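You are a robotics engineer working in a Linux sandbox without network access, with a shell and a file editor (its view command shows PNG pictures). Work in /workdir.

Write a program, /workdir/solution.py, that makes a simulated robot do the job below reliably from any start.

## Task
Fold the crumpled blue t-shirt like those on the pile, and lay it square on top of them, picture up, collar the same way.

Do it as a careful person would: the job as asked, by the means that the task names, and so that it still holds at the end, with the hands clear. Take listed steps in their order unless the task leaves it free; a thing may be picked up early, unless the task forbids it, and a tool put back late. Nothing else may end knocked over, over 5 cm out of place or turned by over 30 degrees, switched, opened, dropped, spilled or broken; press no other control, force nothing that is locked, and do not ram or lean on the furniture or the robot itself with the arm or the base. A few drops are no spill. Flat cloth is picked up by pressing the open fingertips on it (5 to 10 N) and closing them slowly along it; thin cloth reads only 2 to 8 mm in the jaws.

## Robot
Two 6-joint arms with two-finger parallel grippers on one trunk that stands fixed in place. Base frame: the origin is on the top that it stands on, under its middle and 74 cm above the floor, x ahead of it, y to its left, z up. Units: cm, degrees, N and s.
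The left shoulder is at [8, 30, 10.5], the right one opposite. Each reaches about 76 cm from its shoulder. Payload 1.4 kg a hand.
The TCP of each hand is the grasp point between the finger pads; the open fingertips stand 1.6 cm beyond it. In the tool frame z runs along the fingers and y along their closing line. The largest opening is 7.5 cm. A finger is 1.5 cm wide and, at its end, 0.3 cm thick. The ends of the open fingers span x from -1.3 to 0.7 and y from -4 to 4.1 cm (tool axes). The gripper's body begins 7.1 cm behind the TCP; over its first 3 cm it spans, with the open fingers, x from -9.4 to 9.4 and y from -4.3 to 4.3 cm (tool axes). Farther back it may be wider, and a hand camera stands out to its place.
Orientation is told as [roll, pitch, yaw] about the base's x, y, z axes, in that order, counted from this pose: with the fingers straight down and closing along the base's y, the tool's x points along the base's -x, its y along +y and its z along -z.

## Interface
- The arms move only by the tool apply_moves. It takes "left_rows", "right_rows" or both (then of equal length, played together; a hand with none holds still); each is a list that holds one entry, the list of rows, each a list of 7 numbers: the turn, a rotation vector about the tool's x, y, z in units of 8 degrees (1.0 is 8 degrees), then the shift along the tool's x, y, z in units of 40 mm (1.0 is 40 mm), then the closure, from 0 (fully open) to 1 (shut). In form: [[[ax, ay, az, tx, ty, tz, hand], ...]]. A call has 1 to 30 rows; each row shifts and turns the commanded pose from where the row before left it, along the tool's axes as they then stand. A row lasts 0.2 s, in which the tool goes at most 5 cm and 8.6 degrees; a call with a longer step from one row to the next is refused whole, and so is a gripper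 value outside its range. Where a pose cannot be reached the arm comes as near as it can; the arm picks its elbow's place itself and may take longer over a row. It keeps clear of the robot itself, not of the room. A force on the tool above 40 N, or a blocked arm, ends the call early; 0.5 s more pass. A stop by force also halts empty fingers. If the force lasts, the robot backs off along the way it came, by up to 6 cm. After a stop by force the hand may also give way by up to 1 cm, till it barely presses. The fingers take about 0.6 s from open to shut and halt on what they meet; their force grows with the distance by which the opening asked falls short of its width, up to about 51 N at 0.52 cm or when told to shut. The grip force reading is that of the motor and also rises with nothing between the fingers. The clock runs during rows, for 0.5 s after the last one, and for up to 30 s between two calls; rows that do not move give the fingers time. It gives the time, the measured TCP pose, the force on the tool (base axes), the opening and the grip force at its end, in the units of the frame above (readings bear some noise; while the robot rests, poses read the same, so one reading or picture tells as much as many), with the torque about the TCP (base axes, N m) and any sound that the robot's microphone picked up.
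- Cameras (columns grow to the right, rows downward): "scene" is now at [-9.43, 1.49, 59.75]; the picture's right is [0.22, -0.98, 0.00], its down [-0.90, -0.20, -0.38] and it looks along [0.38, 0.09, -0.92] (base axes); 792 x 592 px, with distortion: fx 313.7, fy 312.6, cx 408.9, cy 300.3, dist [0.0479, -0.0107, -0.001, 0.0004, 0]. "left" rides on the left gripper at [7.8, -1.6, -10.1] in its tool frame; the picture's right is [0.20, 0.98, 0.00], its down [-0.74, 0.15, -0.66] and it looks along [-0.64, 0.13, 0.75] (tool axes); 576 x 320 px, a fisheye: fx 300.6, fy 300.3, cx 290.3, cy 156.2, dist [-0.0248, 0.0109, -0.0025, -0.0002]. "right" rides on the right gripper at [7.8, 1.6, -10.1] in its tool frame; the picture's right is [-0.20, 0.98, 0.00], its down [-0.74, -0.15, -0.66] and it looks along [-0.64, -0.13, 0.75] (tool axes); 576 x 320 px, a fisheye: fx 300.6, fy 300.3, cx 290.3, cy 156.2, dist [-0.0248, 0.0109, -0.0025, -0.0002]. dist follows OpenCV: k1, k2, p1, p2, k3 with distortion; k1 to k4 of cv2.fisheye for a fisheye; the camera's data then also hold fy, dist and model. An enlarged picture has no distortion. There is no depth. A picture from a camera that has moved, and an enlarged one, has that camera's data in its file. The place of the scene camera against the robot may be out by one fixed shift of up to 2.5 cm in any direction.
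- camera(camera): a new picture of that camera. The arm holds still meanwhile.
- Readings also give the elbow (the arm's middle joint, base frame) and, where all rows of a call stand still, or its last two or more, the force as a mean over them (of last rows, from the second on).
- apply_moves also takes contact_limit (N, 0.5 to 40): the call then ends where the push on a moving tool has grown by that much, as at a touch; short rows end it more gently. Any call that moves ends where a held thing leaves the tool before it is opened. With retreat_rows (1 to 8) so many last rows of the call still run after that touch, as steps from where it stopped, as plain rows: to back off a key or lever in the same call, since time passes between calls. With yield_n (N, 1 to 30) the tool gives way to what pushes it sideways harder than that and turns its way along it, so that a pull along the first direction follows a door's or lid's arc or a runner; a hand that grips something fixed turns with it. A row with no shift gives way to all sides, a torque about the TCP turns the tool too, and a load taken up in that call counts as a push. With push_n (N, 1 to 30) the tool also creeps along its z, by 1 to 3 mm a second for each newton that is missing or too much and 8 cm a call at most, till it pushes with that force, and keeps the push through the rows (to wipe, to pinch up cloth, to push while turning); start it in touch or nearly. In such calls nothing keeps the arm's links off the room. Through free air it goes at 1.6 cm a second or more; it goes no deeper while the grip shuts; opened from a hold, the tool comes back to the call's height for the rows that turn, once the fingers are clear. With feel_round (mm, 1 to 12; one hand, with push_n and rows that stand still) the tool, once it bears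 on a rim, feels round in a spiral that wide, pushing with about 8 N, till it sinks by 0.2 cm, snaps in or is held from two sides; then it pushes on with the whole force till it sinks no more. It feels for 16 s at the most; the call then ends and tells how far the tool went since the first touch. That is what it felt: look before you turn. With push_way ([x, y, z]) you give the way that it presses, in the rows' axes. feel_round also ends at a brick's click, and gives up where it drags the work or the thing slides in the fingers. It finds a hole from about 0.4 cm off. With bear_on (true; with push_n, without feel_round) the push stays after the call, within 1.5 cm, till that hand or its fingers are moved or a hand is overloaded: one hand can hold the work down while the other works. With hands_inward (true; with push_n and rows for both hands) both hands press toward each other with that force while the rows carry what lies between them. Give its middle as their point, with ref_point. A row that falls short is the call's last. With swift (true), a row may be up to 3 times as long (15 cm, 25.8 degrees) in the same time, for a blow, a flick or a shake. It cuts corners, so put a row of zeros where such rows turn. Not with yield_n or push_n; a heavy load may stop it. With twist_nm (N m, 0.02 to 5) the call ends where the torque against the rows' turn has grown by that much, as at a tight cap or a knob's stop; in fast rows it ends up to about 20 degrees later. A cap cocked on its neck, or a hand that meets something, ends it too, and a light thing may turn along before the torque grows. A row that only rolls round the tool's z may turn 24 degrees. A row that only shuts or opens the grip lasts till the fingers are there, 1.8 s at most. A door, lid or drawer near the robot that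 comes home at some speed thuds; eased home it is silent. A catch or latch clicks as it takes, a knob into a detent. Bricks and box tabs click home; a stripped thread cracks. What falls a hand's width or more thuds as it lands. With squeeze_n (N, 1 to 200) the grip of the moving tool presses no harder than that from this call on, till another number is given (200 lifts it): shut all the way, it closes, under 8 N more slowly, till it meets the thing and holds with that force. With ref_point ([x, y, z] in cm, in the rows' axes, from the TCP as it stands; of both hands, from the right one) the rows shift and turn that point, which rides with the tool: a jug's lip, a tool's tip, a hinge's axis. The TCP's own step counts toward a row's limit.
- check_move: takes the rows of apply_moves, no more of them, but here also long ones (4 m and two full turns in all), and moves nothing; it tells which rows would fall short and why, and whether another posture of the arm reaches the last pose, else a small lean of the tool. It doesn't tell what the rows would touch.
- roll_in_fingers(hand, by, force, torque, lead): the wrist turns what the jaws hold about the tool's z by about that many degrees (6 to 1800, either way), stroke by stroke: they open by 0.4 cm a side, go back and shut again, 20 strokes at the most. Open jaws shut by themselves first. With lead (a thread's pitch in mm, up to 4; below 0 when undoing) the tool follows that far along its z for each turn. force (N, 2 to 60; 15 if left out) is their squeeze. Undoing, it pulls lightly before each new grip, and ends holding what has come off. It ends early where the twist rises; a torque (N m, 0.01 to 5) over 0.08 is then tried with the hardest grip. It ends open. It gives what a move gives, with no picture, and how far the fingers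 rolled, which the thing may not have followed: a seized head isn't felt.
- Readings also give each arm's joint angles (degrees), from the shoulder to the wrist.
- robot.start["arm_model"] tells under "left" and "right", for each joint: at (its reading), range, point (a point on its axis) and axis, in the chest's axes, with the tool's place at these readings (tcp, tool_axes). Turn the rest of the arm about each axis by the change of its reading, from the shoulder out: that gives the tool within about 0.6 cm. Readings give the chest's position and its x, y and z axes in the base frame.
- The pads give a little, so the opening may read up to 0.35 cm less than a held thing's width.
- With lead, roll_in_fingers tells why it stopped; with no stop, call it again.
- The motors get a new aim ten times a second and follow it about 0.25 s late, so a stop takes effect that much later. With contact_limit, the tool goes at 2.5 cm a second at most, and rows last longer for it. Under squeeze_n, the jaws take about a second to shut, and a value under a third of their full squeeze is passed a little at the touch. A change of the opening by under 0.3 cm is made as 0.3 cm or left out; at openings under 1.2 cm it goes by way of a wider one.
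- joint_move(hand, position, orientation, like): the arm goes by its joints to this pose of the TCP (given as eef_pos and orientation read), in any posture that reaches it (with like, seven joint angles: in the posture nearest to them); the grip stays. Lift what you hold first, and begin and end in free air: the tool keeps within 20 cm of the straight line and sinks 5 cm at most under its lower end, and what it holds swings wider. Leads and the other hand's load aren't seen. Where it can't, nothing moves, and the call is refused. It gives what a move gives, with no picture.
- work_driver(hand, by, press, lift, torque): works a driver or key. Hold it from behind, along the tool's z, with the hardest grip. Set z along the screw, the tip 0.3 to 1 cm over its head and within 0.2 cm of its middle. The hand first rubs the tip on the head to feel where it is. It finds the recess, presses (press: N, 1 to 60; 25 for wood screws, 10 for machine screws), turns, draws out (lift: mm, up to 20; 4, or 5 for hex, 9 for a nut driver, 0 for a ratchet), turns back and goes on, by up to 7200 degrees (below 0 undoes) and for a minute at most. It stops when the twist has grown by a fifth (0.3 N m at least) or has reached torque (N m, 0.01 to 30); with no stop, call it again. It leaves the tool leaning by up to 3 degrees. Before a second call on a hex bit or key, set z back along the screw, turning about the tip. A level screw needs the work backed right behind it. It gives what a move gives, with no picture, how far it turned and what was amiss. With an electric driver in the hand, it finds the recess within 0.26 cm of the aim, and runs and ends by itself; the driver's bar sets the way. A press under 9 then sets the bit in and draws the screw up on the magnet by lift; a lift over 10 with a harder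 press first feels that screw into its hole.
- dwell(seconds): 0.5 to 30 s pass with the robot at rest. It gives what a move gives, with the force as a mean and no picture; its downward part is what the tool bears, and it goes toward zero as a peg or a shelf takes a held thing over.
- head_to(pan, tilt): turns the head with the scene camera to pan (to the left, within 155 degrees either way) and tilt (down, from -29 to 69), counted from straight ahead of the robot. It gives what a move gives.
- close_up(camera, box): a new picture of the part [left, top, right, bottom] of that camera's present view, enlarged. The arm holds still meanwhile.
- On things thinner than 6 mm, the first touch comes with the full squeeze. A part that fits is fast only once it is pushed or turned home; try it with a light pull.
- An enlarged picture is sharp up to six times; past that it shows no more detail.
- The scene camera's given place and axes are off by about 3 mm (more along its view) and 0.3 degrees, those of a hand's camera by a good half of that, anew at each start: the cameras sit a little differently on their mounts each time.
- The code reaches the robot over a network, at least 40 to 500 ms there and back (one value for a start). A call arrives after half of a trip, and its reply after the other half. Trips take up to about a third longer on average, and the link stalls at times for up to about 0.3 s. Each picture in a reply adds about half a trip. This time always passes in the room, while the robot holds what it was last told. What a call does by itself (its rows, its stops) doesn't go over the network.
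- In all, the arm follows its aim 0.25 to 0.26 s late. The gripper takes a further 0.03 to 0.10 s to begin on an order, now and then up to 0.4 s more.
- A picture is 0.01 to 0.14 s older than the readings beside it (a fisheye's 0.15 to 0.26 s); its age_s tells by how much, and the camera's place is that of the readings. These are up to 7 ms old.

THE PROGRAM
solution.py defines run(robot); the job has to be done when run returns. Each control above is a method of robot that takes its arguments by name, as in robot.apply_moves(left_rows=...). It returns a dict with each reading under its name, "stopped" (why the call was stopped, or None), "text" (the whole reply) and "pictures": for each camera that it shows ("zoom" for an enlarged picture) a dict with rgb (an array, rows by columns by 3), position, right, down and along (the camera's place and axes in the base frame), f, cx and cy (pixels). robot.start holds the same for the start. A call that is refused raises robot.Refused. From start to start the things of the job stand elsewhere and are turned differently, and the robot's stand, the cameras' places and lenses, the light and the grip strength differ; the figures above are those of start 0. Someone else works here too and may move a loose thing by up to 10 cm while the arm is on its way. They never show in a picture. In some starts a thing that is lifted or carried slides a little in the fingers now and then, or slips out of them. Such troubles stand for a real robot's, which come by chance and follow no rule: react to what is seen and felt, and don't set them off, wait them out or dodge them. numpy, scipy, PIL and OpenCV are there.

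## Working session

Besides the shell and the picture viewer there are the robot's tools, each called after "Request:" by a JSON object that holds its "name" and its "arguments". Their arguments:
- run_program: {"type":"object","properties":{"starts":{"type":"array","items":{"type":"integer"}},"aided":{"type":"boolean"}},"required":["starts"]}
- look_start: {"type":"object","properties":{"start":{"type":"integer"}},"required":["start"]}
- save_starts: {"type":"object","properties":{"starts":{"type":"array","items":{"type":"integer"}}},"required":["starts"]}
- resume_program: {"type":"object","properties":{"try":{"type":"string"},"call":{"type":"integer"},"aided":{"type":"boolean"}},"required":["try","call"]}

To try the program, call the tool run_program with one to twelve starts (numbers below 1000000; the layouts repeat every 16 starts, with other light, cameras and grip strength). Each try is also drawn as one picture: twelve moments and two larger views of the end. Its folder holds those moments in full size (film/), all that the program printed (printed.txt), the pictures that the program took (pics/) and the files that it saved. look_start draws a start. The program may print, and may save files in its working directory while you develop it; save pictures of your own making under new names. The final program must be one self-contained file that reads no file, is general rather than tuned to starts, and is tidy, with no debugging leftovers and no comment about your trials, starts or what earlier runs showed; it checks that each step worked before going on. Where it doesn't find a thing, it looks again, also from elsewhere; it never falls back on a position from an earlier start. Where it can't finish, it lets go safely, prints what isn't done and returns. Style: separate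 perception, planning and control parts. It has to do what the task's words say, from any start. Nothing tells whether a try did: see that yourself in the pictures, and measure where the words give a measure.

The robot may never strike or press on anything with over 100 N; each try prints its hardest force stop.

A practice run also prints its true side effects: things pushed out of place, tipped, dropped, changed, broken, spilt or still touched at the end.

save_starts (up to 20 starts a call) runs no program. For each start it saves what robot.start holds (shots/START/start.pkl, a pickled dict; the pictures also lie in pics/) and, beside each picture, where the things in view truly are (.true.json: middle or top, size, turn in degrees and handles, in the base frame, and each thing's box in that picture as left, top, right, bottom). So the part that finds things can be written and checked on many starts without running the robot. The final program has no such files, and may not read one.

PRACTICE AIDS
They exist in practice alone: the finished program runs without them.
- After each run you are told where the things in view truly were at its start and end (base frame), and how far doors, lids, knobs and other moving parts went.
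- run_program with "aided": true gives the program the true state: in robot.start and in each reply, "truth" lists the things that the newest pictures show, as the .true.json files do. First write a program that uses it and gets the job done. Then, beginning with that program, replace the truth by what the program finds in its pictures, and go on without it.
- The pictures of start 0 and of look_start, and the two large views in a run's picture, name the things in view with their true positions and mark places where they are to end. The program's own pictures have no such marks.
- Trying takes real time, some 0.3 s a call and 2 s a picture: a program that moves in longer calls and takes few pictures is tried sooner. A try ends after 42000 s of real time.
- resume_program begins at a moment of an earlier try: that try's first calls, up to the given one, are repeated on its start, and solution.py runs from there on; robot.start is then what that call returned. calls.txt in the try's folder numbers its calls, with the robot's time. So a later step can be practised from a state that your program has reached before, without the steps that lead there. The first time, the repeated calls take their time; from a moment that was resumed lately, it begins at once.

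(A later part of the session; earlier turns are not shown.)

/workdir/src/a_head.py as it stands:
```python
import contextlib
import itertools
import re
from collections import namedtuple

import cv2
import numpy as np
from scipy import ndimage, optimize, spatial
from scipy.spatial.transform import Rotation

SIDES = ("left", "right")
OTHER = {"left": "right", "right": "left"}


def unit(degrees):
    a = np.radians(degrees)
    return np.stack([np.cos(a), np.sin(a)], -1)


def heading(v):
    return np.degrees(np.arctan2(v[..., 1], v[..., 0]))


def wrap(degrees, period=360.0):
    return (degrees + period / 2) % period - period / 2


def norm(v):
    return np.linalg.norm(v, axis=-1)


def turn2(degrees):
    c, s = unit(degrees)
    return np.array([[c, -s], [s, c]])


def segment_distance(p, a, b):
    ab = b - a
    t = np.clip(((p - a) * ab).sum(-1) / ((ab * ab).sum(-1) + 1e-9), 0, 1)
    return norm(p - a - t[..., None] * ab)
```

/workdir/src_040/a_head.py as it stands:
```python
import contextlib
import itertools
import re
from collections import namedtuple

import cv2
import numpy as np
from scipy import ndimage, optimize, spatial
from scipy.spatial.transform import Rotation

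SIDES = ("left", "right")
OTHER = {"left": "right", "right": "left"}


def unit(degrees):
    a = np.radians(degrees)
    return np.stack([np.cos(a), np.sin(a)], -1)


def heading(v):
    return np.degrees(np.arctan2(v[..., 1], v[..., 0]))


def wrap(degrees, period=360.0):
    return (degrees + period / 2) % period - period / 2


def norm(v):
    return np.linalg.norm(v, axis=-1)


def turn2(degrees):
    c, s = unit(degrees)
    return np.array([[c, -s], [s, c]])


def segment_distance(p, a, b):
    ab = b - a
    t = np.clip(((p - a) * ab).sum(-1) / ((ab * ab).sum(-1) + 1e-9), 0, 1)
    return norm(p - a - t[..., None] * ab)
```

View /workdir/pics/t.png

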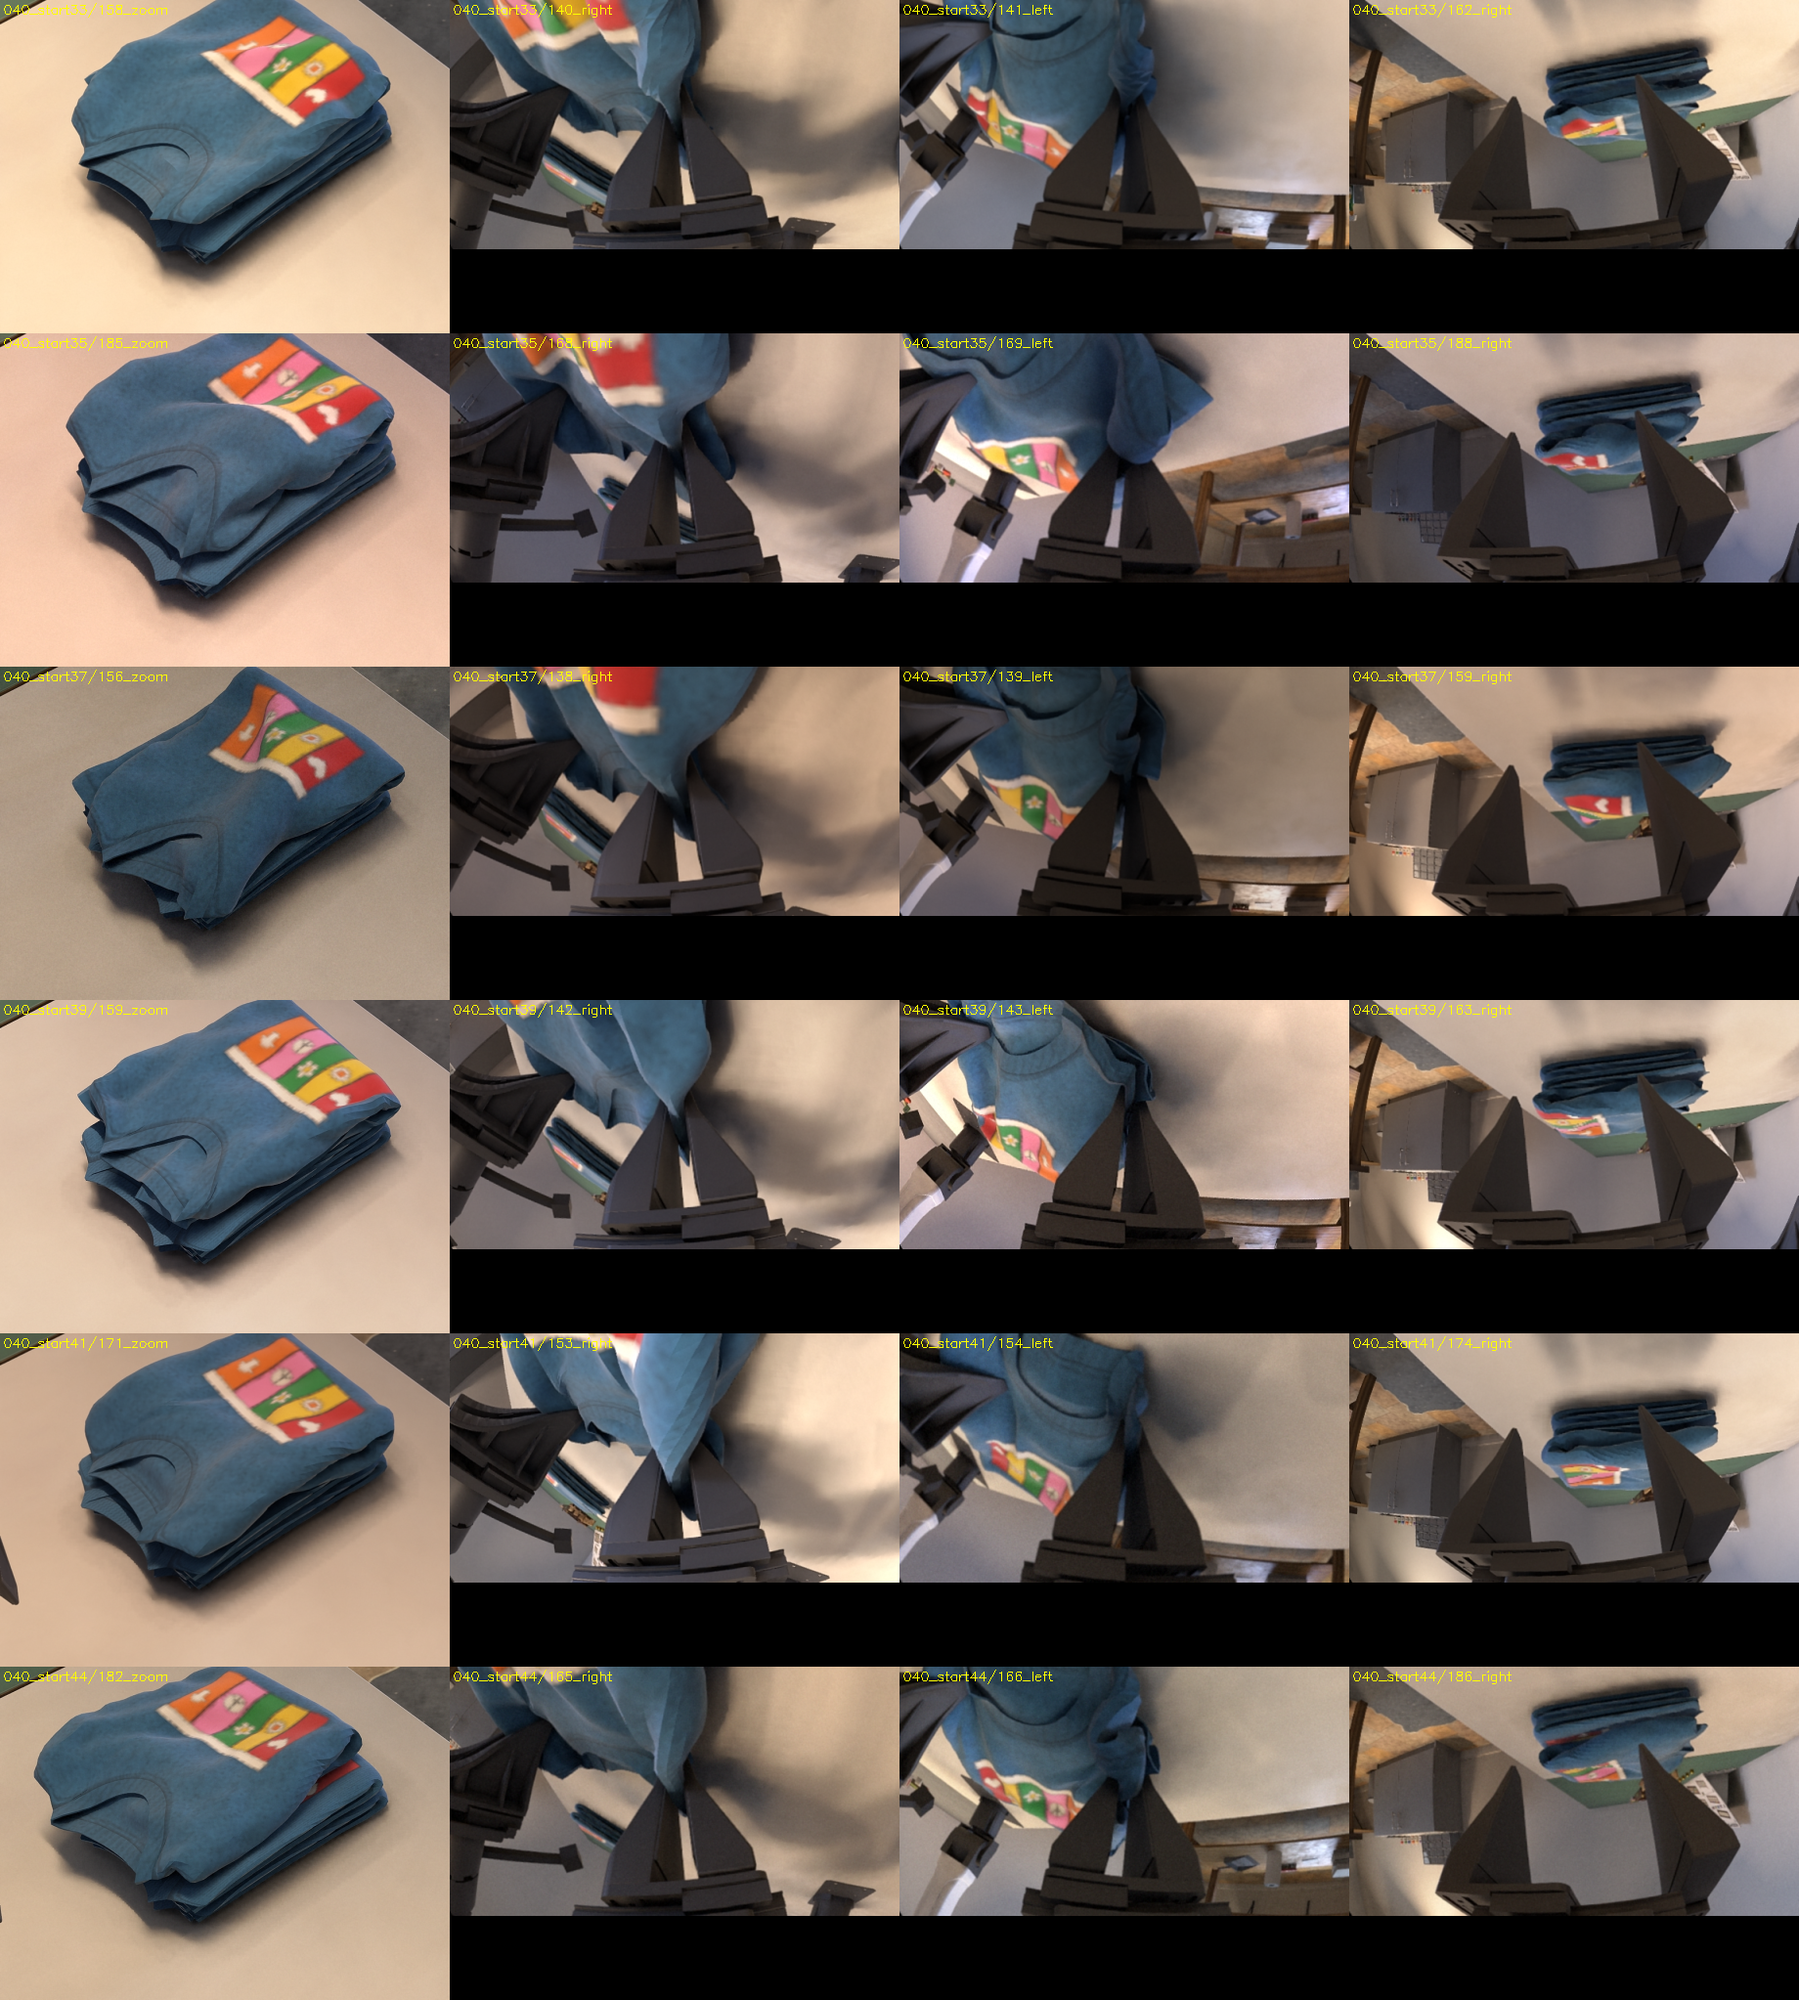

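```bash
cd /workdir; wc -l src/*.py dev/*; cat dev/x.py; cat dev/mk.sh; cat dev/devtools.py
```

```text
    42 src/a_head.py
   204 src/b_view.py
   188 src/c_shirt.py
   171 src/d_motion.py
   219 src/d_steps.py
   241 src/e_control.py
   277 src/g_job.py
   120 dev/base.py
     8 dev/both.sh
    84 dev/devtools.py
    20 dev/e1.py
    11 dev/e10.py
    45 dev/e11.py
     9 dev/e12.py
     6 dev/e13.py
    14 dev/e14.py
     9 dev/e15.py
    13 dev/e16.py
    12 dev/e17.py
    37 dev/e2.py
    29 dev/e3.py
    12 dev/e4.py
     6 dev/e5.py
     8 dev/e6.py
    11 dev/e7.py
     9 dev/e8.py
    14 dev/e9.py
     7 dev/ed.py
    10 dev/fakeroom.py
    30 dev/fitcol.py
    34 dev/fitcol2.py
    35 dev/fitcol3.py
    35 dev/geo.py
    14 dev/heap.py
    16 dev/hemfeat.py
    10 dev/hemnow.py
    26 dev/kin.py
     2 dev/lg.sh
   146 dev/lib.py
   332 dev/lib2.py
    16 dev/lines.py
    13 dev/mk.sh
    37 dev/mock.py
    16 dev/mont.py
    15 dev/per.py
    13 dev/pl.py
     9 dev/res.py
    47 dev/see.py
     0 dev/shifts.json
     3 dev/show.sh
    18 dev/st.py
     2 dev/sum.sh
    19 dev/tr.py
    13 dev/tv.py
    22 dev/widths.py
     8 dev/wr.sh
     3 dev/x.py
    27 dev/zoom.py
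  2797 total
def snap(job):
    job.hands.robot.camera(camera="right"); job.hands.robot.camera(camera="left")
P["force"] = "forced"
#!/bin/bash
# mk.sh limit [extra.py] [try]
cd /workdir/dev
{ cat ../src/a_head.py ../src/b_view.py ../src/c_shirt.py ../src/d_motion.py ../src/d_steps.py ../src/e_control.py ../src/g_job.py devtools.py; echo "STEPS = 40"; echo "LIMIT = $1"
if [ -n "$3" ]; then echo "STATES = {"; cat ../runs/$3/states.txt; echo "}"
python3 - <<PY
import pickle,numpy as np,glob
n="$3".split('_')[1]
f=sorted(glob.glob('../runs/$3/look01.pkl'))[0]
print("OLD_PILE =", {k:(v.tolist() if isinstance(v,np.ndarray) else float(v)) for k,v in pickle.load(open(f,'rb'))['pile'].items()})
print("OLD_EDGE =", pickle.load(open(f,'rb'))['edge'].tolist())
PY
fi; if [ -n "$2" ]; then cat $2; fi; } > ../solution.py; python3 -m py_compile ../solution.py; date
import time, json, pickle
np.set_printoptions(precision=1, suppress=True, linewidth=220)
T0 = time.time()
def log(*a):
    with open("log.txt", "a") as f: print(*a, file=f)
def truth(h):
    t = h.reading.get('truth')
    if t:
        t = t['things'] if isinstance(t, dict) else t
        x = [x for x in t if x['name'] == 'blue t-shirt']
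        if x: h.sh = x[0]
    return getattr(h, 'sh', None)
def trace(h):
    import traceback
    a = h.reading
    names = [f.name for f in traceback.extract_stack()[:-2] if f.filename.endswith('solution.py')][-2:]
    L = f"[{'>'.join(names)}] t={a['t']} w={time.time()-T0:.0f} " + (f"STOP {a['stopped']} " if a['stopped'] else "")
    for k in SIDES:
        L += f"| {k[0]} {h.position(k)} e{h.position(k) - h.pose[k][:3]} a{h.pose[k][3:6].round().astype(int)} F{a[k + '_force'][2]} w{a[k + '_gripper_width']} "
    x = truth(h)
    if x: L += f"\n      H{x['own_corners'][:2]} S{x['own_corners'][2:]} N{x['neck']} open {x['lies_open']} top {x['top_z']}".replace(", ", ",")
    log(L)
    extra = [l for l in a["text"].split("\n") if not l.startswith(("t:", "left_", "right_", "chest", "head pan", "left joints allow", "right joints allow"))]
    if any(extra): log("   TEXT", extra, a.get("left_joint angles"), a.get("right_joint angles"))
    with open("states.txt", "a") as f: print(repr(str(a["t"])), ":", {k: h.pose[k].round(4).tolist() for k in SIDES}, ",", file=f)
def audit(h, paths):
    n = len(next(iter(paths.values())))
    tr = h.planner.trouble({k: paths.get(k, np.tile(h.pose[k], (n, 1))) for k in SIDES})
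    if tr.max() > 0.6: log(f"   audit trouble {tr.max():.1f} at row {tr.argmax()} of {n}")
def restore(job):
    h = job.hands; st = globals().get("STATES", {})
    ts = [t for t in st if float(t) <= h.reading.get("t", 0) + 1e-6]
    if ts:
        t = max(ts, key=float)
        for k in SIDES:
            h.pose[k] = np.array(st[t][k])
            if globals().get("OLD_TCP"): h.pose[k][:3] += TIP * tool_axes(h.pose[k][3:6])[:, 2]
        log("state restored", t)
    if "OLD_PILE" in globals():
        old = Pile.__new__(Pile); old.__dict__.update({k: np.array(v) if isinstance(v, list) else v for k, v in OLD_PILE.items()})
        real = find_pile
        globals()["find_pile"] = lambda view, known=None: real(view, known or old) or old
        init = Table.__init__
        def patched(self, picture): init(self, picture); self.edge = np.array(OLD_EDGE)
        Table.__init__ = patched
    shoot = job.eye.shoot
    def spy(low, high):
        job.last = getattr(job, 'last', [])[-1:] + [(shoot(low, high), low, high)]; return job.last[-1][0]
    job.eye.shoot = spy
COUNT = [0]
class Done(Exception): pass
run0 = run
def run(robot):
    try: run0(robot)
    except Done: pass
def keep(job, sight):
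    job.sight = sight; COUNT[0] += 1
    pickle.dump(dict(pics=job.last, white=job.room.table.white, edge=job.room.table.edge, pile=vars(job.room.pile), truth=truth(job.hands), t=job.hands.reading['t'], ends=getattr(job, 'ends', None)), open(f"look{COUNT[0]:02d}.pkl", "wb"))
def mark(job, label, grasps, sight=None):
    log("==", COUNT[0], label, {k: (np.asarray(g[0]), np.asarray(g[1])) for k, g in grasps.items()}, "t", job.hands.reading['t'])
    if label in P.get("stop", ()): raise Done()
    with open("marks.txt", "a") as f: print(json.dumps([COUNT[0], label, {k: [*map(float, g[0]), *map(float, g[1])] for k, g in grasps.items()}]), file=f)
def enough(job): return job.hands.reading['t'] - job.hands.robot.start.get('t', 0) > LIMIT

def snap(job):
    if P.get("snap", 1):
        xy = (job.hands.pose["left"][:2] + job.hands.pose["right"][:2]) / 2
        job.hands.robot.camera(camera="scene")
P = dict(vroll=10, roll=[(9, 16.8), (2, 17.2), (-4.5, 15.6), (-10.5, 11), (-14.5, 5.5), (-17, 2.5)], out=25.5, rcl=10, waist=-0.1, half=5.5, along=3.5, slant=dict(left=22, right=28), low=1.5, widen=0.6, shift=np.array([0.5, 0.3]), slide=dict(left=np.zeros(2), right=np.array([0.3, 0.2])), unclamp=dict(right=[(0, 0, 1.5), (0, 0, 3), (0.5, 0, 3.5), (3.5, 0.1, 3.5), (5.5, 1, 3.5)], left=[(0.7, 0, 1.5), (1.6, 0, 3), (3.2, 0.1, 3), (4.5, 0.6, 3), (6.5, 1.0, 3)]), near=(6.9, 7.6), far=(7.5, 8.4), slack=(14, 11, 24), topen=4.6, taway=1.5, tstretch=0.8, tuck1=[(30.5, 33), (25.5, 21.5), (9, 4.5), (4.5, 2.0), (0.5, 1.2)], tuck2=[(14, 15.5), (6.5, 4.6), (3, 2.0), (-1.0, 1.2)], inset=2.2, rlean=42, llean=-10, open=7.0, vcarry=16, vlay=11, release=3.0, stretch=0.8, snap=0, force=None)

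def inspect(job):
    h, pile = job.hands, job.room.pile
    u, v = pile.axes.T
    t = truth(h)
    if t: log("RESULT corners", ((np.array(t["corners"])[:, :2] - pile.centre) @ pile.axes).tolist(), "top", t["top_z"], t)
    job.eye.shoot(pile.centre - 15, pile.centre + 15)
    if not P.get("inspect", 1): return
    try:
        h.move({"right": [goal(pile.centre - 19 * u - 4 * v, 9, (pile.up - 90, 35, 0), 7.5)]}); h.robot.camera(camera="right")
        h.move({"right": [goal(pile.centre - 22 * v - 6 * u, 12, (pile.up - 30, 25, 0))]}); h.robot.camera(camera="right")
        h.park(["right"])
        h.move({"left": [goal(pile.centre + 19 * v - 2 * u, 10, (pile.up - 175, 25, 0), 7.5)]}); h.robot.camera(camera="left")
        h.park(["left"])
    except Setback as e: log("inspect", e)
```

```bash
cd /workdir; cat src/g_job.py
```

```text
# ======================================================================
# Control: the job
# ======================================================================

class Job:
    """Looks at the shirt, does the step that its state calls for, and looks again."""

    AREA = (0, -42), (88, 52)
    VIEWS = (0, 58), (8, 64), (-8, 54)
    STRIP_WIDTH = 17.4
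    FULL_TRAIL = 39.0
    THICK = 0.62
    BOTH_LAYERS = 0.255
    ALL_LAYERS = 0.55
    LAST_RESTART, LAST_STEP = 1000.0, 1500.0

    def __init__(self, robot):
        self.eye, self.room = Eye(robot), Room()
        motion = MotionPlanner(robot.start, self.room)
        self.hands, self.steps = Hands(robot, motion), CreasePlanner(motion)
        self.stage, self.ends, self.undone = "heap", None, "the shirt is not folded and on the pile"
        self.regrasps = self.swaps = self.misses = 0

    def survey(self):
        """Finds the camera's true place, the table and the pile."""
        self.hands.park()
        for view in self.VIEWS:
            self.eye.aim(*view)
            if self.eye.calibrate():
                picture = self.eye.shoot(*self.AREA)
                self.room.table = Table(picture)
                self.room.pile = find_pile(TopView(picture, self.room.table, *self.AREA, 5, 0.0))
                if self.room.pile:
                    return True
        return False

    def shirt_in(self, view):
        return next(iter(view.patches(view.cloth & ~self.room.pile.hides(view.xy, 0.8), 50)), None)

    def look(self):
        """Finds the pile again, and the shirt on the table; if need be, from other poses of the head."""
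        for attempt, pose in enumerate(self.VIEWS):
            if attempt:
                self.eye.aim(*pose)
            view = TopView(self.eye.shoot(*self.AREA), self.room.table, *self.AREA, 5, 0.0)
            self.room.pile = find_pile(view, self.room.pile) or self.room.pile
            cloth = self.shirt_in(view)
            if cloth is not None:
                low, high = view.xy[cloth].min(0) - 3, view.xy[cloth].max(0) + 3
                view = TopView(self.eye.shoot(low, high), self.room.table, low, high, 10, 0.4)
                cloth = self.shirt_in(view)
            if cloth is not None:
                sight = Sight(view, cloth, self.room)
                keep(self, sight)  # DEV
                return sight
        raise Setback("the shirt is not in view")

    def places(self):
        return {side: self.hands.pose[side][:2] for side in SIDES}

    def held(self):
        return [side for side in SIDES if self.hands.holds(side)]

    def let_go(self, sides=SIDES, away=(0.0, 0.0)):
        self.hands.release(sides, away=away)
        self.hands.park(sides)

    def take(self, grasps, width, thinnest=None, thickest=2.5):
        """Pinches the cloth and returns the places held. Where that fails, the hands let go and avoid these places next time."""
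        try:
            places = self.hands.pinch(grasps, width, thinnest or {})
            if max(self.hands.width(side) for side in grasps) > thickest:
                raise Setback("the fingers caught too many layers")
        except Setback:
            self.steps.failed += [xy for xy, _ in grasps.values()]
            self.hands.release(list(grasps))
            raise
        self.steps.failed.clear()
        return places

    def draw_out(self, side):
        """Draws the shirt out by the held end and takes the opposite end. A poor hold is then given up for the new one."""
        self.stage, self.regrasps = "heap", 0
        hang, lay = self.steps.trail(side, self.hands.pose[side])
        self.hands.move(hang, rest=3)
        self.hands.confirm([side])
        self.hands.move(lay, speed=18)
        self.hands.confirm([side])
        sight, held = self.look(), self.places()[side]
        grasp = self.steps.tail(OTHER[side], sight, held)
        mark(self, "tail", {OTHER[side]: grasp})  # DEV
        log("   trail", norm(sight.outline.points - held).max(), norm(grasp[0] - held))  # DEV
        self.take({OTHER[side]: grasp}, 3.2)
        poor = norm(sight.outline.points - held).max() < self.FULL_TRAIL or self.hands.width(side) > self.THICK
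        self.swaps = (self.swaps + 1) % 3 if poor else 0
        if self.swaps:
            self.let_go([side])

    def show_tail(self, lower):
        """Lets the shirt hang between the hands, lays it so that its lower edge shows, and looks at it."""
        self.hands.move(self.steps.hang(self.places()), speed=20)
        self.hands.stretch(44.0)
        self.hands.confirm()
        self.hands.move(self.steps.show_tail(norm(self.places()["left"] - self.places()["right"]), lower), speed=16)
        self.hands.confirm()
        return self.look()

    def hang_out(self):
        """Shows the lower edge. If that is the hem, both hands let go for it; else one hand does, for a better hold."""
        self.stage, sight = "heap", self.show_tail(0)
        hem = sight.hem(whole=False)
        if hem is not None and hem[:, 0].min() < 21.5:
            mark(self, "again", {})  # DEV
            sight = self.show_tail(min(25.5 - hem[:, 0].min(), 6))
            hem = sight.hem(whole=False)
        ends, self.regrasps = self.places(), self.regrasps + 1
        mark(self, "held" if hem is None else "heldhem", {})  # DEV
        log("   depth", self.steps.depth(sight, ends).max(), hem)  # DEV
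        if hem is not None:
            self.let_go()
        elif self.steps.depth(sight, ends).max() > 11 and self.regrasps < 5:
            self.let_go([OTHER[self.steps.keeper(sight, ends)]])
        else:
            return self.let_go([max(SIDES, key=self.hands.width)])
        self.ends = ends

    def spread(self, grasps):
        hang, lay = self.steps.spread(self.take(grasps, 3.2))
        self.hands.move(hang, speed=18, rest=3)
        self.hands.confirm()
        self.hands.move(lay, speed=15)
        self.stage, self.misses = "laid out", 0
        self.let_go()

    def tuck(self, grasps, first):
        places = self.take(grasps, P["topen"], {"right": self.BOTH_LAYERS})
        hang, lay, outward = self.steps.tuck(places, self.STRIP_WIDTH, first)
        self.hands.move(hang, speed=14, rest=2)
        self.hands.confirm()
        self.hands.move(lay, speed=10)
        self.let_go(away=P["taway"] * outward * first)

    def halve(self, strip):
        grasps = self.steps.waist_grasps(strip)
        mark(self, "strip", grasps)  # DEV
        self.take({side: (xy - P["slide"][side], attitude) for side, (xy, attitude) in grasps.items()}, P["open"], dict.fromkeys(SIDES, self.BOTH_LAYERS))
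        way = self.steps.halve({side: xy for side, (xy, _) in grasps.items()}, strip)
        self.hands.move({side: way[side][:1] for side in SIDES}, speed=12, slack=P["slack"], clearances=CLEARANCES[1:])
        self.hands.confirm()
        self.hands.move({side: way[side][1:] for side in SIDES}, speed=P["vroll"], slack=P["slack"], clearances=CLEARANCES[1:])
        self.hands.release(width=P["release"])
        self.hands.move({side: [goal(xy - back * unit(strip.up), self.hands.pose[side][2] + rise) for back, rise in ((0.6, 1.8), (4, 3.5))]
                         for side, xy in self.places().items()}, speed=10)
        self.hands.park()

    def clamp(self, packet, bite):
        """Takes the packet by its sides. Where the hands miss some of its layers, they let go again."""
        clamps = self.steps.clamps(packet, bite)
        mark(self, "packet", clamps)  # DEV
        self.misses += 1
        try:
            self.hands.clamp(clamps)
            snap(self)  # DEV
            if min(self.hands.width(side) for side in SIDES) < self.ALL_LAYERS:
                raise Setback("the fingers missed some layers of the packet")
        except Setback:
            self.hands.unclamp()
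            raise

    def stack(self, packet):
        """Lays the packet on the pile."""
        bite = self.steps.bite(packet, self.misses)
        self.clamp(packet, bite)
        lift, carry, lay = self.steps.stack(packet, bite, P["shift"])
        self.hands.move(lift, speed=12, rest=2)
        self.hands.confirm()
        self.hands.move(carry, speed=P["vcarry"], rest=3)
        self.hands.confirm()
        self.hands.move(self.hands.steadied(lay), speed=P["vlay"], rest=2)
        self.stage = "stacked"
        snap(self)  # DEV
        self.hands.unclamp()
        self.hands.park()

    def review(self):
        """Checks the shirt on the pile. One that lies badly is taken off again, while there is time to fold it anew."""
        pile = self.room.pile
        low, high = pile.centre - 22, pile.centre + 22
        self.eye.shoot(*self.AREA)  # DEV
        fault = Stacked(TopView(self.eye.shoot(low, high), self.room.table, low, high, 10, pile.height + FRESH_HEIGHT), pile).fault()
        keep(self, None); mark(self, "review", {}); log("   fault", fault); inspect(self)  # DEV
        fault = fault or P["force"]  # DEV
        if fault and self.hands.reading["t"] < self.LAST_RESTART:
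            side, grasp = self.steps.off_pile()
            mark(self, "off", {side: grasp})  # DEV
            self.take({side: grasp}, 3.5)
            self.stage = "heap"
        else:
            self.stage, self.undone = "over", fault and f"the shirt is on the pile, but {fault}"

    def fold(self, sight):
        """Does the next step of the folding, if the shirt lies well for one. Returns whether it did."""
        figure = Figure(sight)
        strip = figure.strip(self.STRIP_WIDTH)
        if strip:
            self.halve(strip)
            return True
        packet = figure.near is None and self.misses < 3 and figure.packet(self.room.pile.size)
        if packet:
            self.stack(packet)
            return True
        line = figure.fold_line()
        grasps = line and self.steps.fold_grasps(line, figure.near is None)
        if grasps:
            mark(self, "tuck", grasps)  # DEV
            self.tuck(grasps, figure.near is None)
        return bool(grasps)

    def advance(self):
        """Does the one step that the hands' holds and the shirt's look call for."""
        held, ends, self.ends = self.held(), self.ends, None
        if len(held) == 2:
            return self.hang_out()
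        if held and not ends:
            return self.draw_out(held[0])
        if self.stage == "stacked":
            return self.review()
        sight = self.look()
        if not held and sight.print.whole and self.fold(sight):
            return
        hem = sight.hem()
        grasps = hem is not None and not self.steps.failed and self.steps.hem_grasps(hem)
        if grasps:
            mark(self, "hem", grasps)  # DEV
            return self.let_go(held) if held else self.spread(grasps)
        if ends:
            grasps = self.steps.apex(sight, ends, held)
            mark(self, "apex", grasps)  # DEV
            return self.take(grasps, 3.2)
        side, grasp = self.steps.loose_end(sight, self.stage == "laid out")
        mark(self, "loose", {side: grasp})  # DEV
        self.take({side: grasp}, 3.5, thickest=2.5 if self.steps.failed or self.stage != "heap" else self.THICK)

    def recover(self, again):
        """After a setback the empty hands go out of the way; after two in a row, both hands put down what they hold."""
        held = self.held() if again else []
        if held:
            self.hands.lower(held)
        sides = [side for side in SIDES if again or self.stage == "stacked" or not self.hands.holds(side)]
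        if sides:
            self.let_go(sides)

    def work(self):
        setbacks = 0
        while self.stage != "over" and self.hands.reading["t"] < self.LAST_STEP and setbacks < 8:
            if enough(self): mark(self, "end", {}); return  # DEV
            try:
                if setbacks:
                    self.recover(setbacks > 1)
                self.advance()
                setbacks = 0
            except Setback as setback:
                log("SETBACK", setback)  # DEV
                setbacks += 1
        if self.stage != "over":
            with contextlib.suppress(Setback):
                self.recover(True)


def run(robot):
    job = Job(robot)
    restore(job)  # DEV
    if job.survey():
        job.work()
    else:
        job.undone = "the pile of folded shirts was not found"
    print(f"Not done: {job.undone}." if job.undone else "Done: the shirt lies folded on the pile.")
```

```bash
cd /workdir; cat src/e_control.py
```

```text
# ======================================================================
# Control: arms and camera
# ======================================================================

OPENING = 7.5


def goal(xy=(None, None), z=None, attitude=(None, None, None), width=None):
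    return xy[0], xy[1], z, *attitude, None if width is None else 1 - width / OPENING


class Setback(Exception):
    """A step did not work as planned."""


class Hands:
    """Moves the arms along planned paths and keeps track of their commanded poses."""

    PARKED = {"left": 14, "right": 0}

    def __init__(self, robot, planner):
        self.robot, self.planner, self.reading, self.pose = robot, planner, robot.start, {}
        self.astray = True
        for side in SIDES:
            self.adopt_reading(side, 1 - self.width(side) / OPENING)

    def position(self, side):
        return self.reading[side + "_eef_pos"] + self.rotation(side).apply([0, 0, -TIP])

    def lag(self, side):
        return self.pose[side][:3] - self.position(side)

    def rotation(self, side):
        return Rotation.from_euler("xyz", self.reading[side + "_orientation"], degrees=True)

    def width(self, side):
        return self.reading[side + "_gripper_width"]

    def holds(self, side):
        return 0.08 < self.width(side) < 2.5 and self.pose[side][6] > 0.95

    def confirm(self, sides=SIDES):
        for side in sides:
            if not self.holds(side):
                raise Setback(f"the {side} hand holds nothing")

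    def adopt_reading(self, side, grip):
        yaw, tilt, lean = self.rotation(side).as_euler("ZXY", degrees=True)
        azimuth = self.planner.azimuth(side, self.position(side))
        self.pose[side] = np.r_[self.position(side), azimuth + wrap(yaw - azimuth), -lean, tilt, np.clip(grip, 0, 1)]

    def rows(self, side, path):
        """The rows that lead from the commanded pose through these poses."""
        poses = np.vstack([self.pose[side], path])
        axes = tool_axes(poses[:, 3:6])
        back = axes[:-1].swapaxes(1, 2)
        turns = Rotation.from_matrix(back @ axes[1:]).as_rotvec(degrees=True) / 8
        shifts = np.einsum("kij,kj->ki", back, np.diff(poses[:, :3] - TIP * axes[:, :, 2], axis=0)) / 4
        return [np.column_stack([turns, shifts, np.clip(poses[1:, 6], 0, 1)]).tolist()]

    def play(self, paths):
        """Runs one pose per row, and goes on after a row that fell only a little short."""
        done, count = 0, len(next(iter(paths.values())))
        while done < count:
            part = {side: path[done:done + 30] for side, path in paths.items()}
            try:
                self.reading = self.robot.apply_moves(**{side + "_rows": self.rows(side, path) for side, path in part.items()})
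            except self.robot.Refused as refusal:
                raise Setback(f"a move was refused: {refusal}")
            short = np.array(re.findall(r"row (\d+): [^;]*; short by ([\d.]+) cm and ([\d.]+) deg", self.reading["text"]), float).reshape(-1, 3)
            done += int(short[:, 0].min(initial=min(30, count - done)))
            self.pose.update({side: np.array(path[done - 1]) for side, path in paths.items()})
            trace(self)  # DEV
            self.astray = self.astray or len(short) > 0 or bool(self.reading["stopped"])
            if self.reading["stopped"] or (short[:, 1:] > [1.5, 9.0]).any():
                for side in paths:
                    self.adopt_reading(side, self.pose[side][6])
                raise Setback(self.reading["stopped"] or "a pose was out of reach")

    def reachable(self, paths):
        count = len(next(iter(paths.values())))
        picks = np.linspace(0, count - 1, min(count, 30)).round().astype(int)
        reply = self.robot.check_move(**{side + "_rows": self.rows(side, path[picks]) for side, path in paths.items()})
        if "fall short" in reply["text"]: log("   CHECK", reply["text"])  # DEV
        return "fall short" not in reply["text"]

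    def move(self, ways, speed=22.0, rest=0, slack=SLACK, clearances=CLEARANCES):
        """Plans a move through the way points, with more clearance where the robot would refuse it, and runs it."""
        for clearance in clearances:
            paths = self.planner.plan(self.pose, ways, speed, clearance, slack)
            audit(self, paths)  # DEV
            if self.reachable(paths):
                break
        self.play({side: np.vstack([path] + [path[-1:]] * rest) for side, path in paths.items()})

    def steadied(self, ways):
        """The way points, shifted against the present lag of the hands."""
        lags = {side: np.clip(self.lag(side), -2, 2) for side in ways}
        return {side: [(*(point[:3] + lags[side]), *point[3:]) for point in way] for side, way in ways.items()}

    def pinch(self, grasps, width, thinnest):
        """Presses the open fingertips on the cloth at side -> (xy, attitude) and closes them along it. Returns the places held.

        A hand that catches less than its thinnest hold tries again: harder, wider and a little nearer to the other hand."""
        places, middle, sides = {}, np.mean([xy for xy, _ in grasps.values()], 0), list(grasps)
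        for effort in range(3):
            for side in sides:
                xy = grasps[side][0]
                places[side] = xy + 0.7 * effort * (middle - xy) / max(norm(middle - xy), 20.0)
            goals = {side: goal(places[side], self.pressing_level(side, places[side]) - 0.4 * effort, grasps[side][1], min(width + 0.8 * effort, 7.2))
                     for side in sides}
            try:
                if effort:
                    self.unpinch(sides, width)
                self.press_and_close(goals, 3.4 if effort else 9.5)
                sides = [side for side in sides if not self.holds(side) or (effort < 2 and self.width(side) < thinnest.get(side, 0))]
            except Setback as setback:
                if "left the tool" not in str(setback):
                    raise
            if not sides:
                return places
        raise Setback("the fingers caught no cloth")

    def unpinch(self, sides, width):
        """Opens the fingers along the cloth, which smooths it again."""
        self.play({side: np.array([[*self.pose[side][:2], self.pose[side][2] + 0.2 + 0.05 * k, *self.pose[side][3:6], 1 - k / 4 * width / OPENING]
                                   for k in range(1, 5)]) for side in sides})

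    def pressing_level(self, side, xy):
        """The height to ask for, so that the soft arm presses the fingertips lightly on what is at xy."""
        return self.planner.room.floor(xy) - 0.55 - 0.013 * norm(xy - self.planner.models[side].base)

    def press_and_close(self, goals, height):
        for clearance in CLEARANCES:
            pressed = self.planner.settle(self.pose, goals, clearance)
            self.move({side: [pose + [0, 0, rise, 0, 0, 0, 0] for rise in (height, 3.4)] for side, pose in pressed.items()})
            turning = int(max(norm(pose[3:6] - self.pose[side][3:6]) for side, pose in pressed.items()) / 6)
            paths = {side: np.tile(pose, (10, 1)) for side, pose in pressed.items()}
            for side, path in paths.items():
                path[:, :2] += 0.6 * np.clip(self.lag(side)[:2], -0.8, 0.8)
                path[:, 2] += 1.6, 0.7, 0.2, 0.1, 0, -0.1, 0, -0.1, 0, 0.1
                path[3:9, 6], path[9, 6] = np.linspace(path[0, 6], 1, 6), 1
                paths[side] = np.vstack([np.linspace(self.pose[side], path[0], turning + 2)[1:-1], path])
            if self.reachable(paths):
                break
        self.play(paths)

    @staticmethod
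    def on_lower_tip(tip, attitude, width):
        """The pose at which the lower fingertip of a slanted hand is at this place."""
        closing = tool_axes(np.asarray(attitude, float))[:, 1]
        return np.r_[tip + closing * np.sign(closing[2]) * width / 2, attitude, 1 - width / OPENING]

    def clamp(self, bites):
        """Scoops up an edge with the lower finger of each slanted hand, till the tips meet at side -> (xy, attitude)."""
        def pose(side, attitude, behind, rise):
            xy, wished = bites[side]
            tip = raised(xy - behind * unit(wished[0] - 90), self.pressing_level(side, xy) + 0.1 + rise)
            return self.on_lower_tip(tip, attitude, min(6.5, 2.2 * behind))

        self.move({side: [pose(side, bites[side][1], 5.8, rise) for rise in (9.5, 3.0)] for side in SIDES}, clearances=CLEARANCES[1:])
        steps = [(5.8, 2.2), (5.8, 1.2), (5.8, 0.3)] + [(behind, 0.0) for behind in (5.5, 4.7, 3.9, 3.2, 2.6, 2.0, 1.4, 0.9, 0.6)]
        steps += [(0.35, 0.1), (0.15, 0.2), (0.0, 0.3), (0.0, 0.3)]
        self.play({side: np.array([pose(side, self.pose[side][3:6], *step) for step in steps]) for side in SIDES})

    def unclamp(self):
        """Opens the slanted hands and draws their lower fingers out from under the cloth, while the upper ones stroke its edges down."""
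        ways = {side: [tuple(self.on_lower_tip(pose[:3] + raised(behind * unit(pose[3] + 90), rise), pose[3:6], width))
                       for behind, rise, width in P["unclamp"][side]] for side, pose in self.pose.items()}
        self.move(ways, speed=5)

    def stretch(self, most):
        """Moves the hands apart in steps till the cloth between them is taut, or they are so far apart."""
        while True:
            span = self.pose["left"][:3] - self.pose["right"][:3]
            step, before = min(3.0, most - norm(span)), norm(self.position("left") - self.position("right"))
            if step < 1.5:
                return
            shift = np.r_[span / norm(span) * step / 4, np.zeros(4)]
            self.play({"left": self.pose["left"] + [shift, 2 * shift], "right": self.pose["right"] - [shift, 2 * shift]})
            after = norm(self.position("left") - self.position("right"))
            if norm(span) + step - after > 3.0 and after - before < 0.6 * step:
                self.play({"left": self.pose["left"] - [shift], "right": self.pose["right"] + [shift]})
                return

    def lower(self, sides):
        """Brings what the hands hold down to the table, well inside of its edge."""
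        room, ways = self.planner.room, {}
        for side in sides:
            xy = self.pose[side][:2] - max(0, 12 - room.table.margin(self.pose[side][:2])) * room.table.edge[:2]
            ways[side] = [goal(xy, min(self.pose[side][2], room.floor(xy) + 6))]
        with contextlib.suppress(Setback):
            self.move(ways, speed=14)

    def release(self, sides=SIDES, width=3.5, away=(0.0, 0.0)):
        """Opens the hands while they rise a little and draw away by this shift."""
        ways = {side: [(*self.pose[side][:3] + share * np.r_[away, 0.4], *self.pose[side][3:6], min(self.pose[side][6], 1 - opening / OPENING))
                       for share, opening in ((0.1, width / 2), (0.6, width), (1.0, width))] for side in sides}
        if any(away):
            self.move(ways, speed=4)
        else:
            self.play({side: np.array(way) for side, way in ways.items()})

    def park(self, sides=SIDES):
        """Takes the open hands up and out of the camera's view. After a cut-off move, their commanded poses are set anew."""
        self.move({side: [goal(z=max(self.pose[side][2], self.planner.room.floor(self.pose[side][:2]) + 9.5), width=4.0),
                          goal(self.planner.models[side].base + 19.5 * unit(self.PARKED[side]), 20.5, (self.PARKED[side], 20, 0))] for side in sides})
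        if self.astray:
            for side in sides:
                axes = tool_axes(self.pose[side][3:6])
                self.reading = self.robot.joint_move(hand=side, position=(self.pose[side][:3] - TIP * axes[:, 2]).tolist(),
                                                     orientation=Rotation.from_matrix(axes * [-1, 1, -1]).as_euler("xyz", degrees=True).tolist())
                trace(self)  # DEV
            self.astray = len(sides) < len(SIDES)


class Eye:
    """Takes enlarged pictures with the head's camera and corrects the camera's place."""

    def __init__(self, robot):
        self.robot, self.shift, self.wide = robot, np.zeros(3), None

    def aim(self, pan, tilt):
        self.robot.head_to(pan=pan, tilt=tilt)
        self.wide = self.robot.camera(camera="scene")["pictures"]["scene"]

    def shoot(self, low, high):
        """A picture of the part of the table between these corners."""
        corners = raised(np.array(list(itertools.product(*zip(low, high)))), 0.0)
        pixels = project({key: np.asarray(value) for key, value in self.wide.items()}, corners - self.shift)
        limit = np.array(self.wide["rgb"].shape[1::-1]) - 1
        box = np.r_[np.clip(pixels.min(0) - 8, 0, limit - 40), np.clip(pixels.max(0) + 8, 40, limit)]
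        picture = self.robot.close_up(camera="scene", box=[int(v) for v in box])["pictures"]["zoom"]
        picture = {key: np.asarray(value) for key, value in picture.items()}
        return dict(picture, position=picture["position"] + self.shift)

    def calibrate(self):
        shift = camera_shift(self.shoot((-2, -30), (14, 30)))
        if shift is not None:
            self.shift = self.shift + shift
        return shift is not None
```

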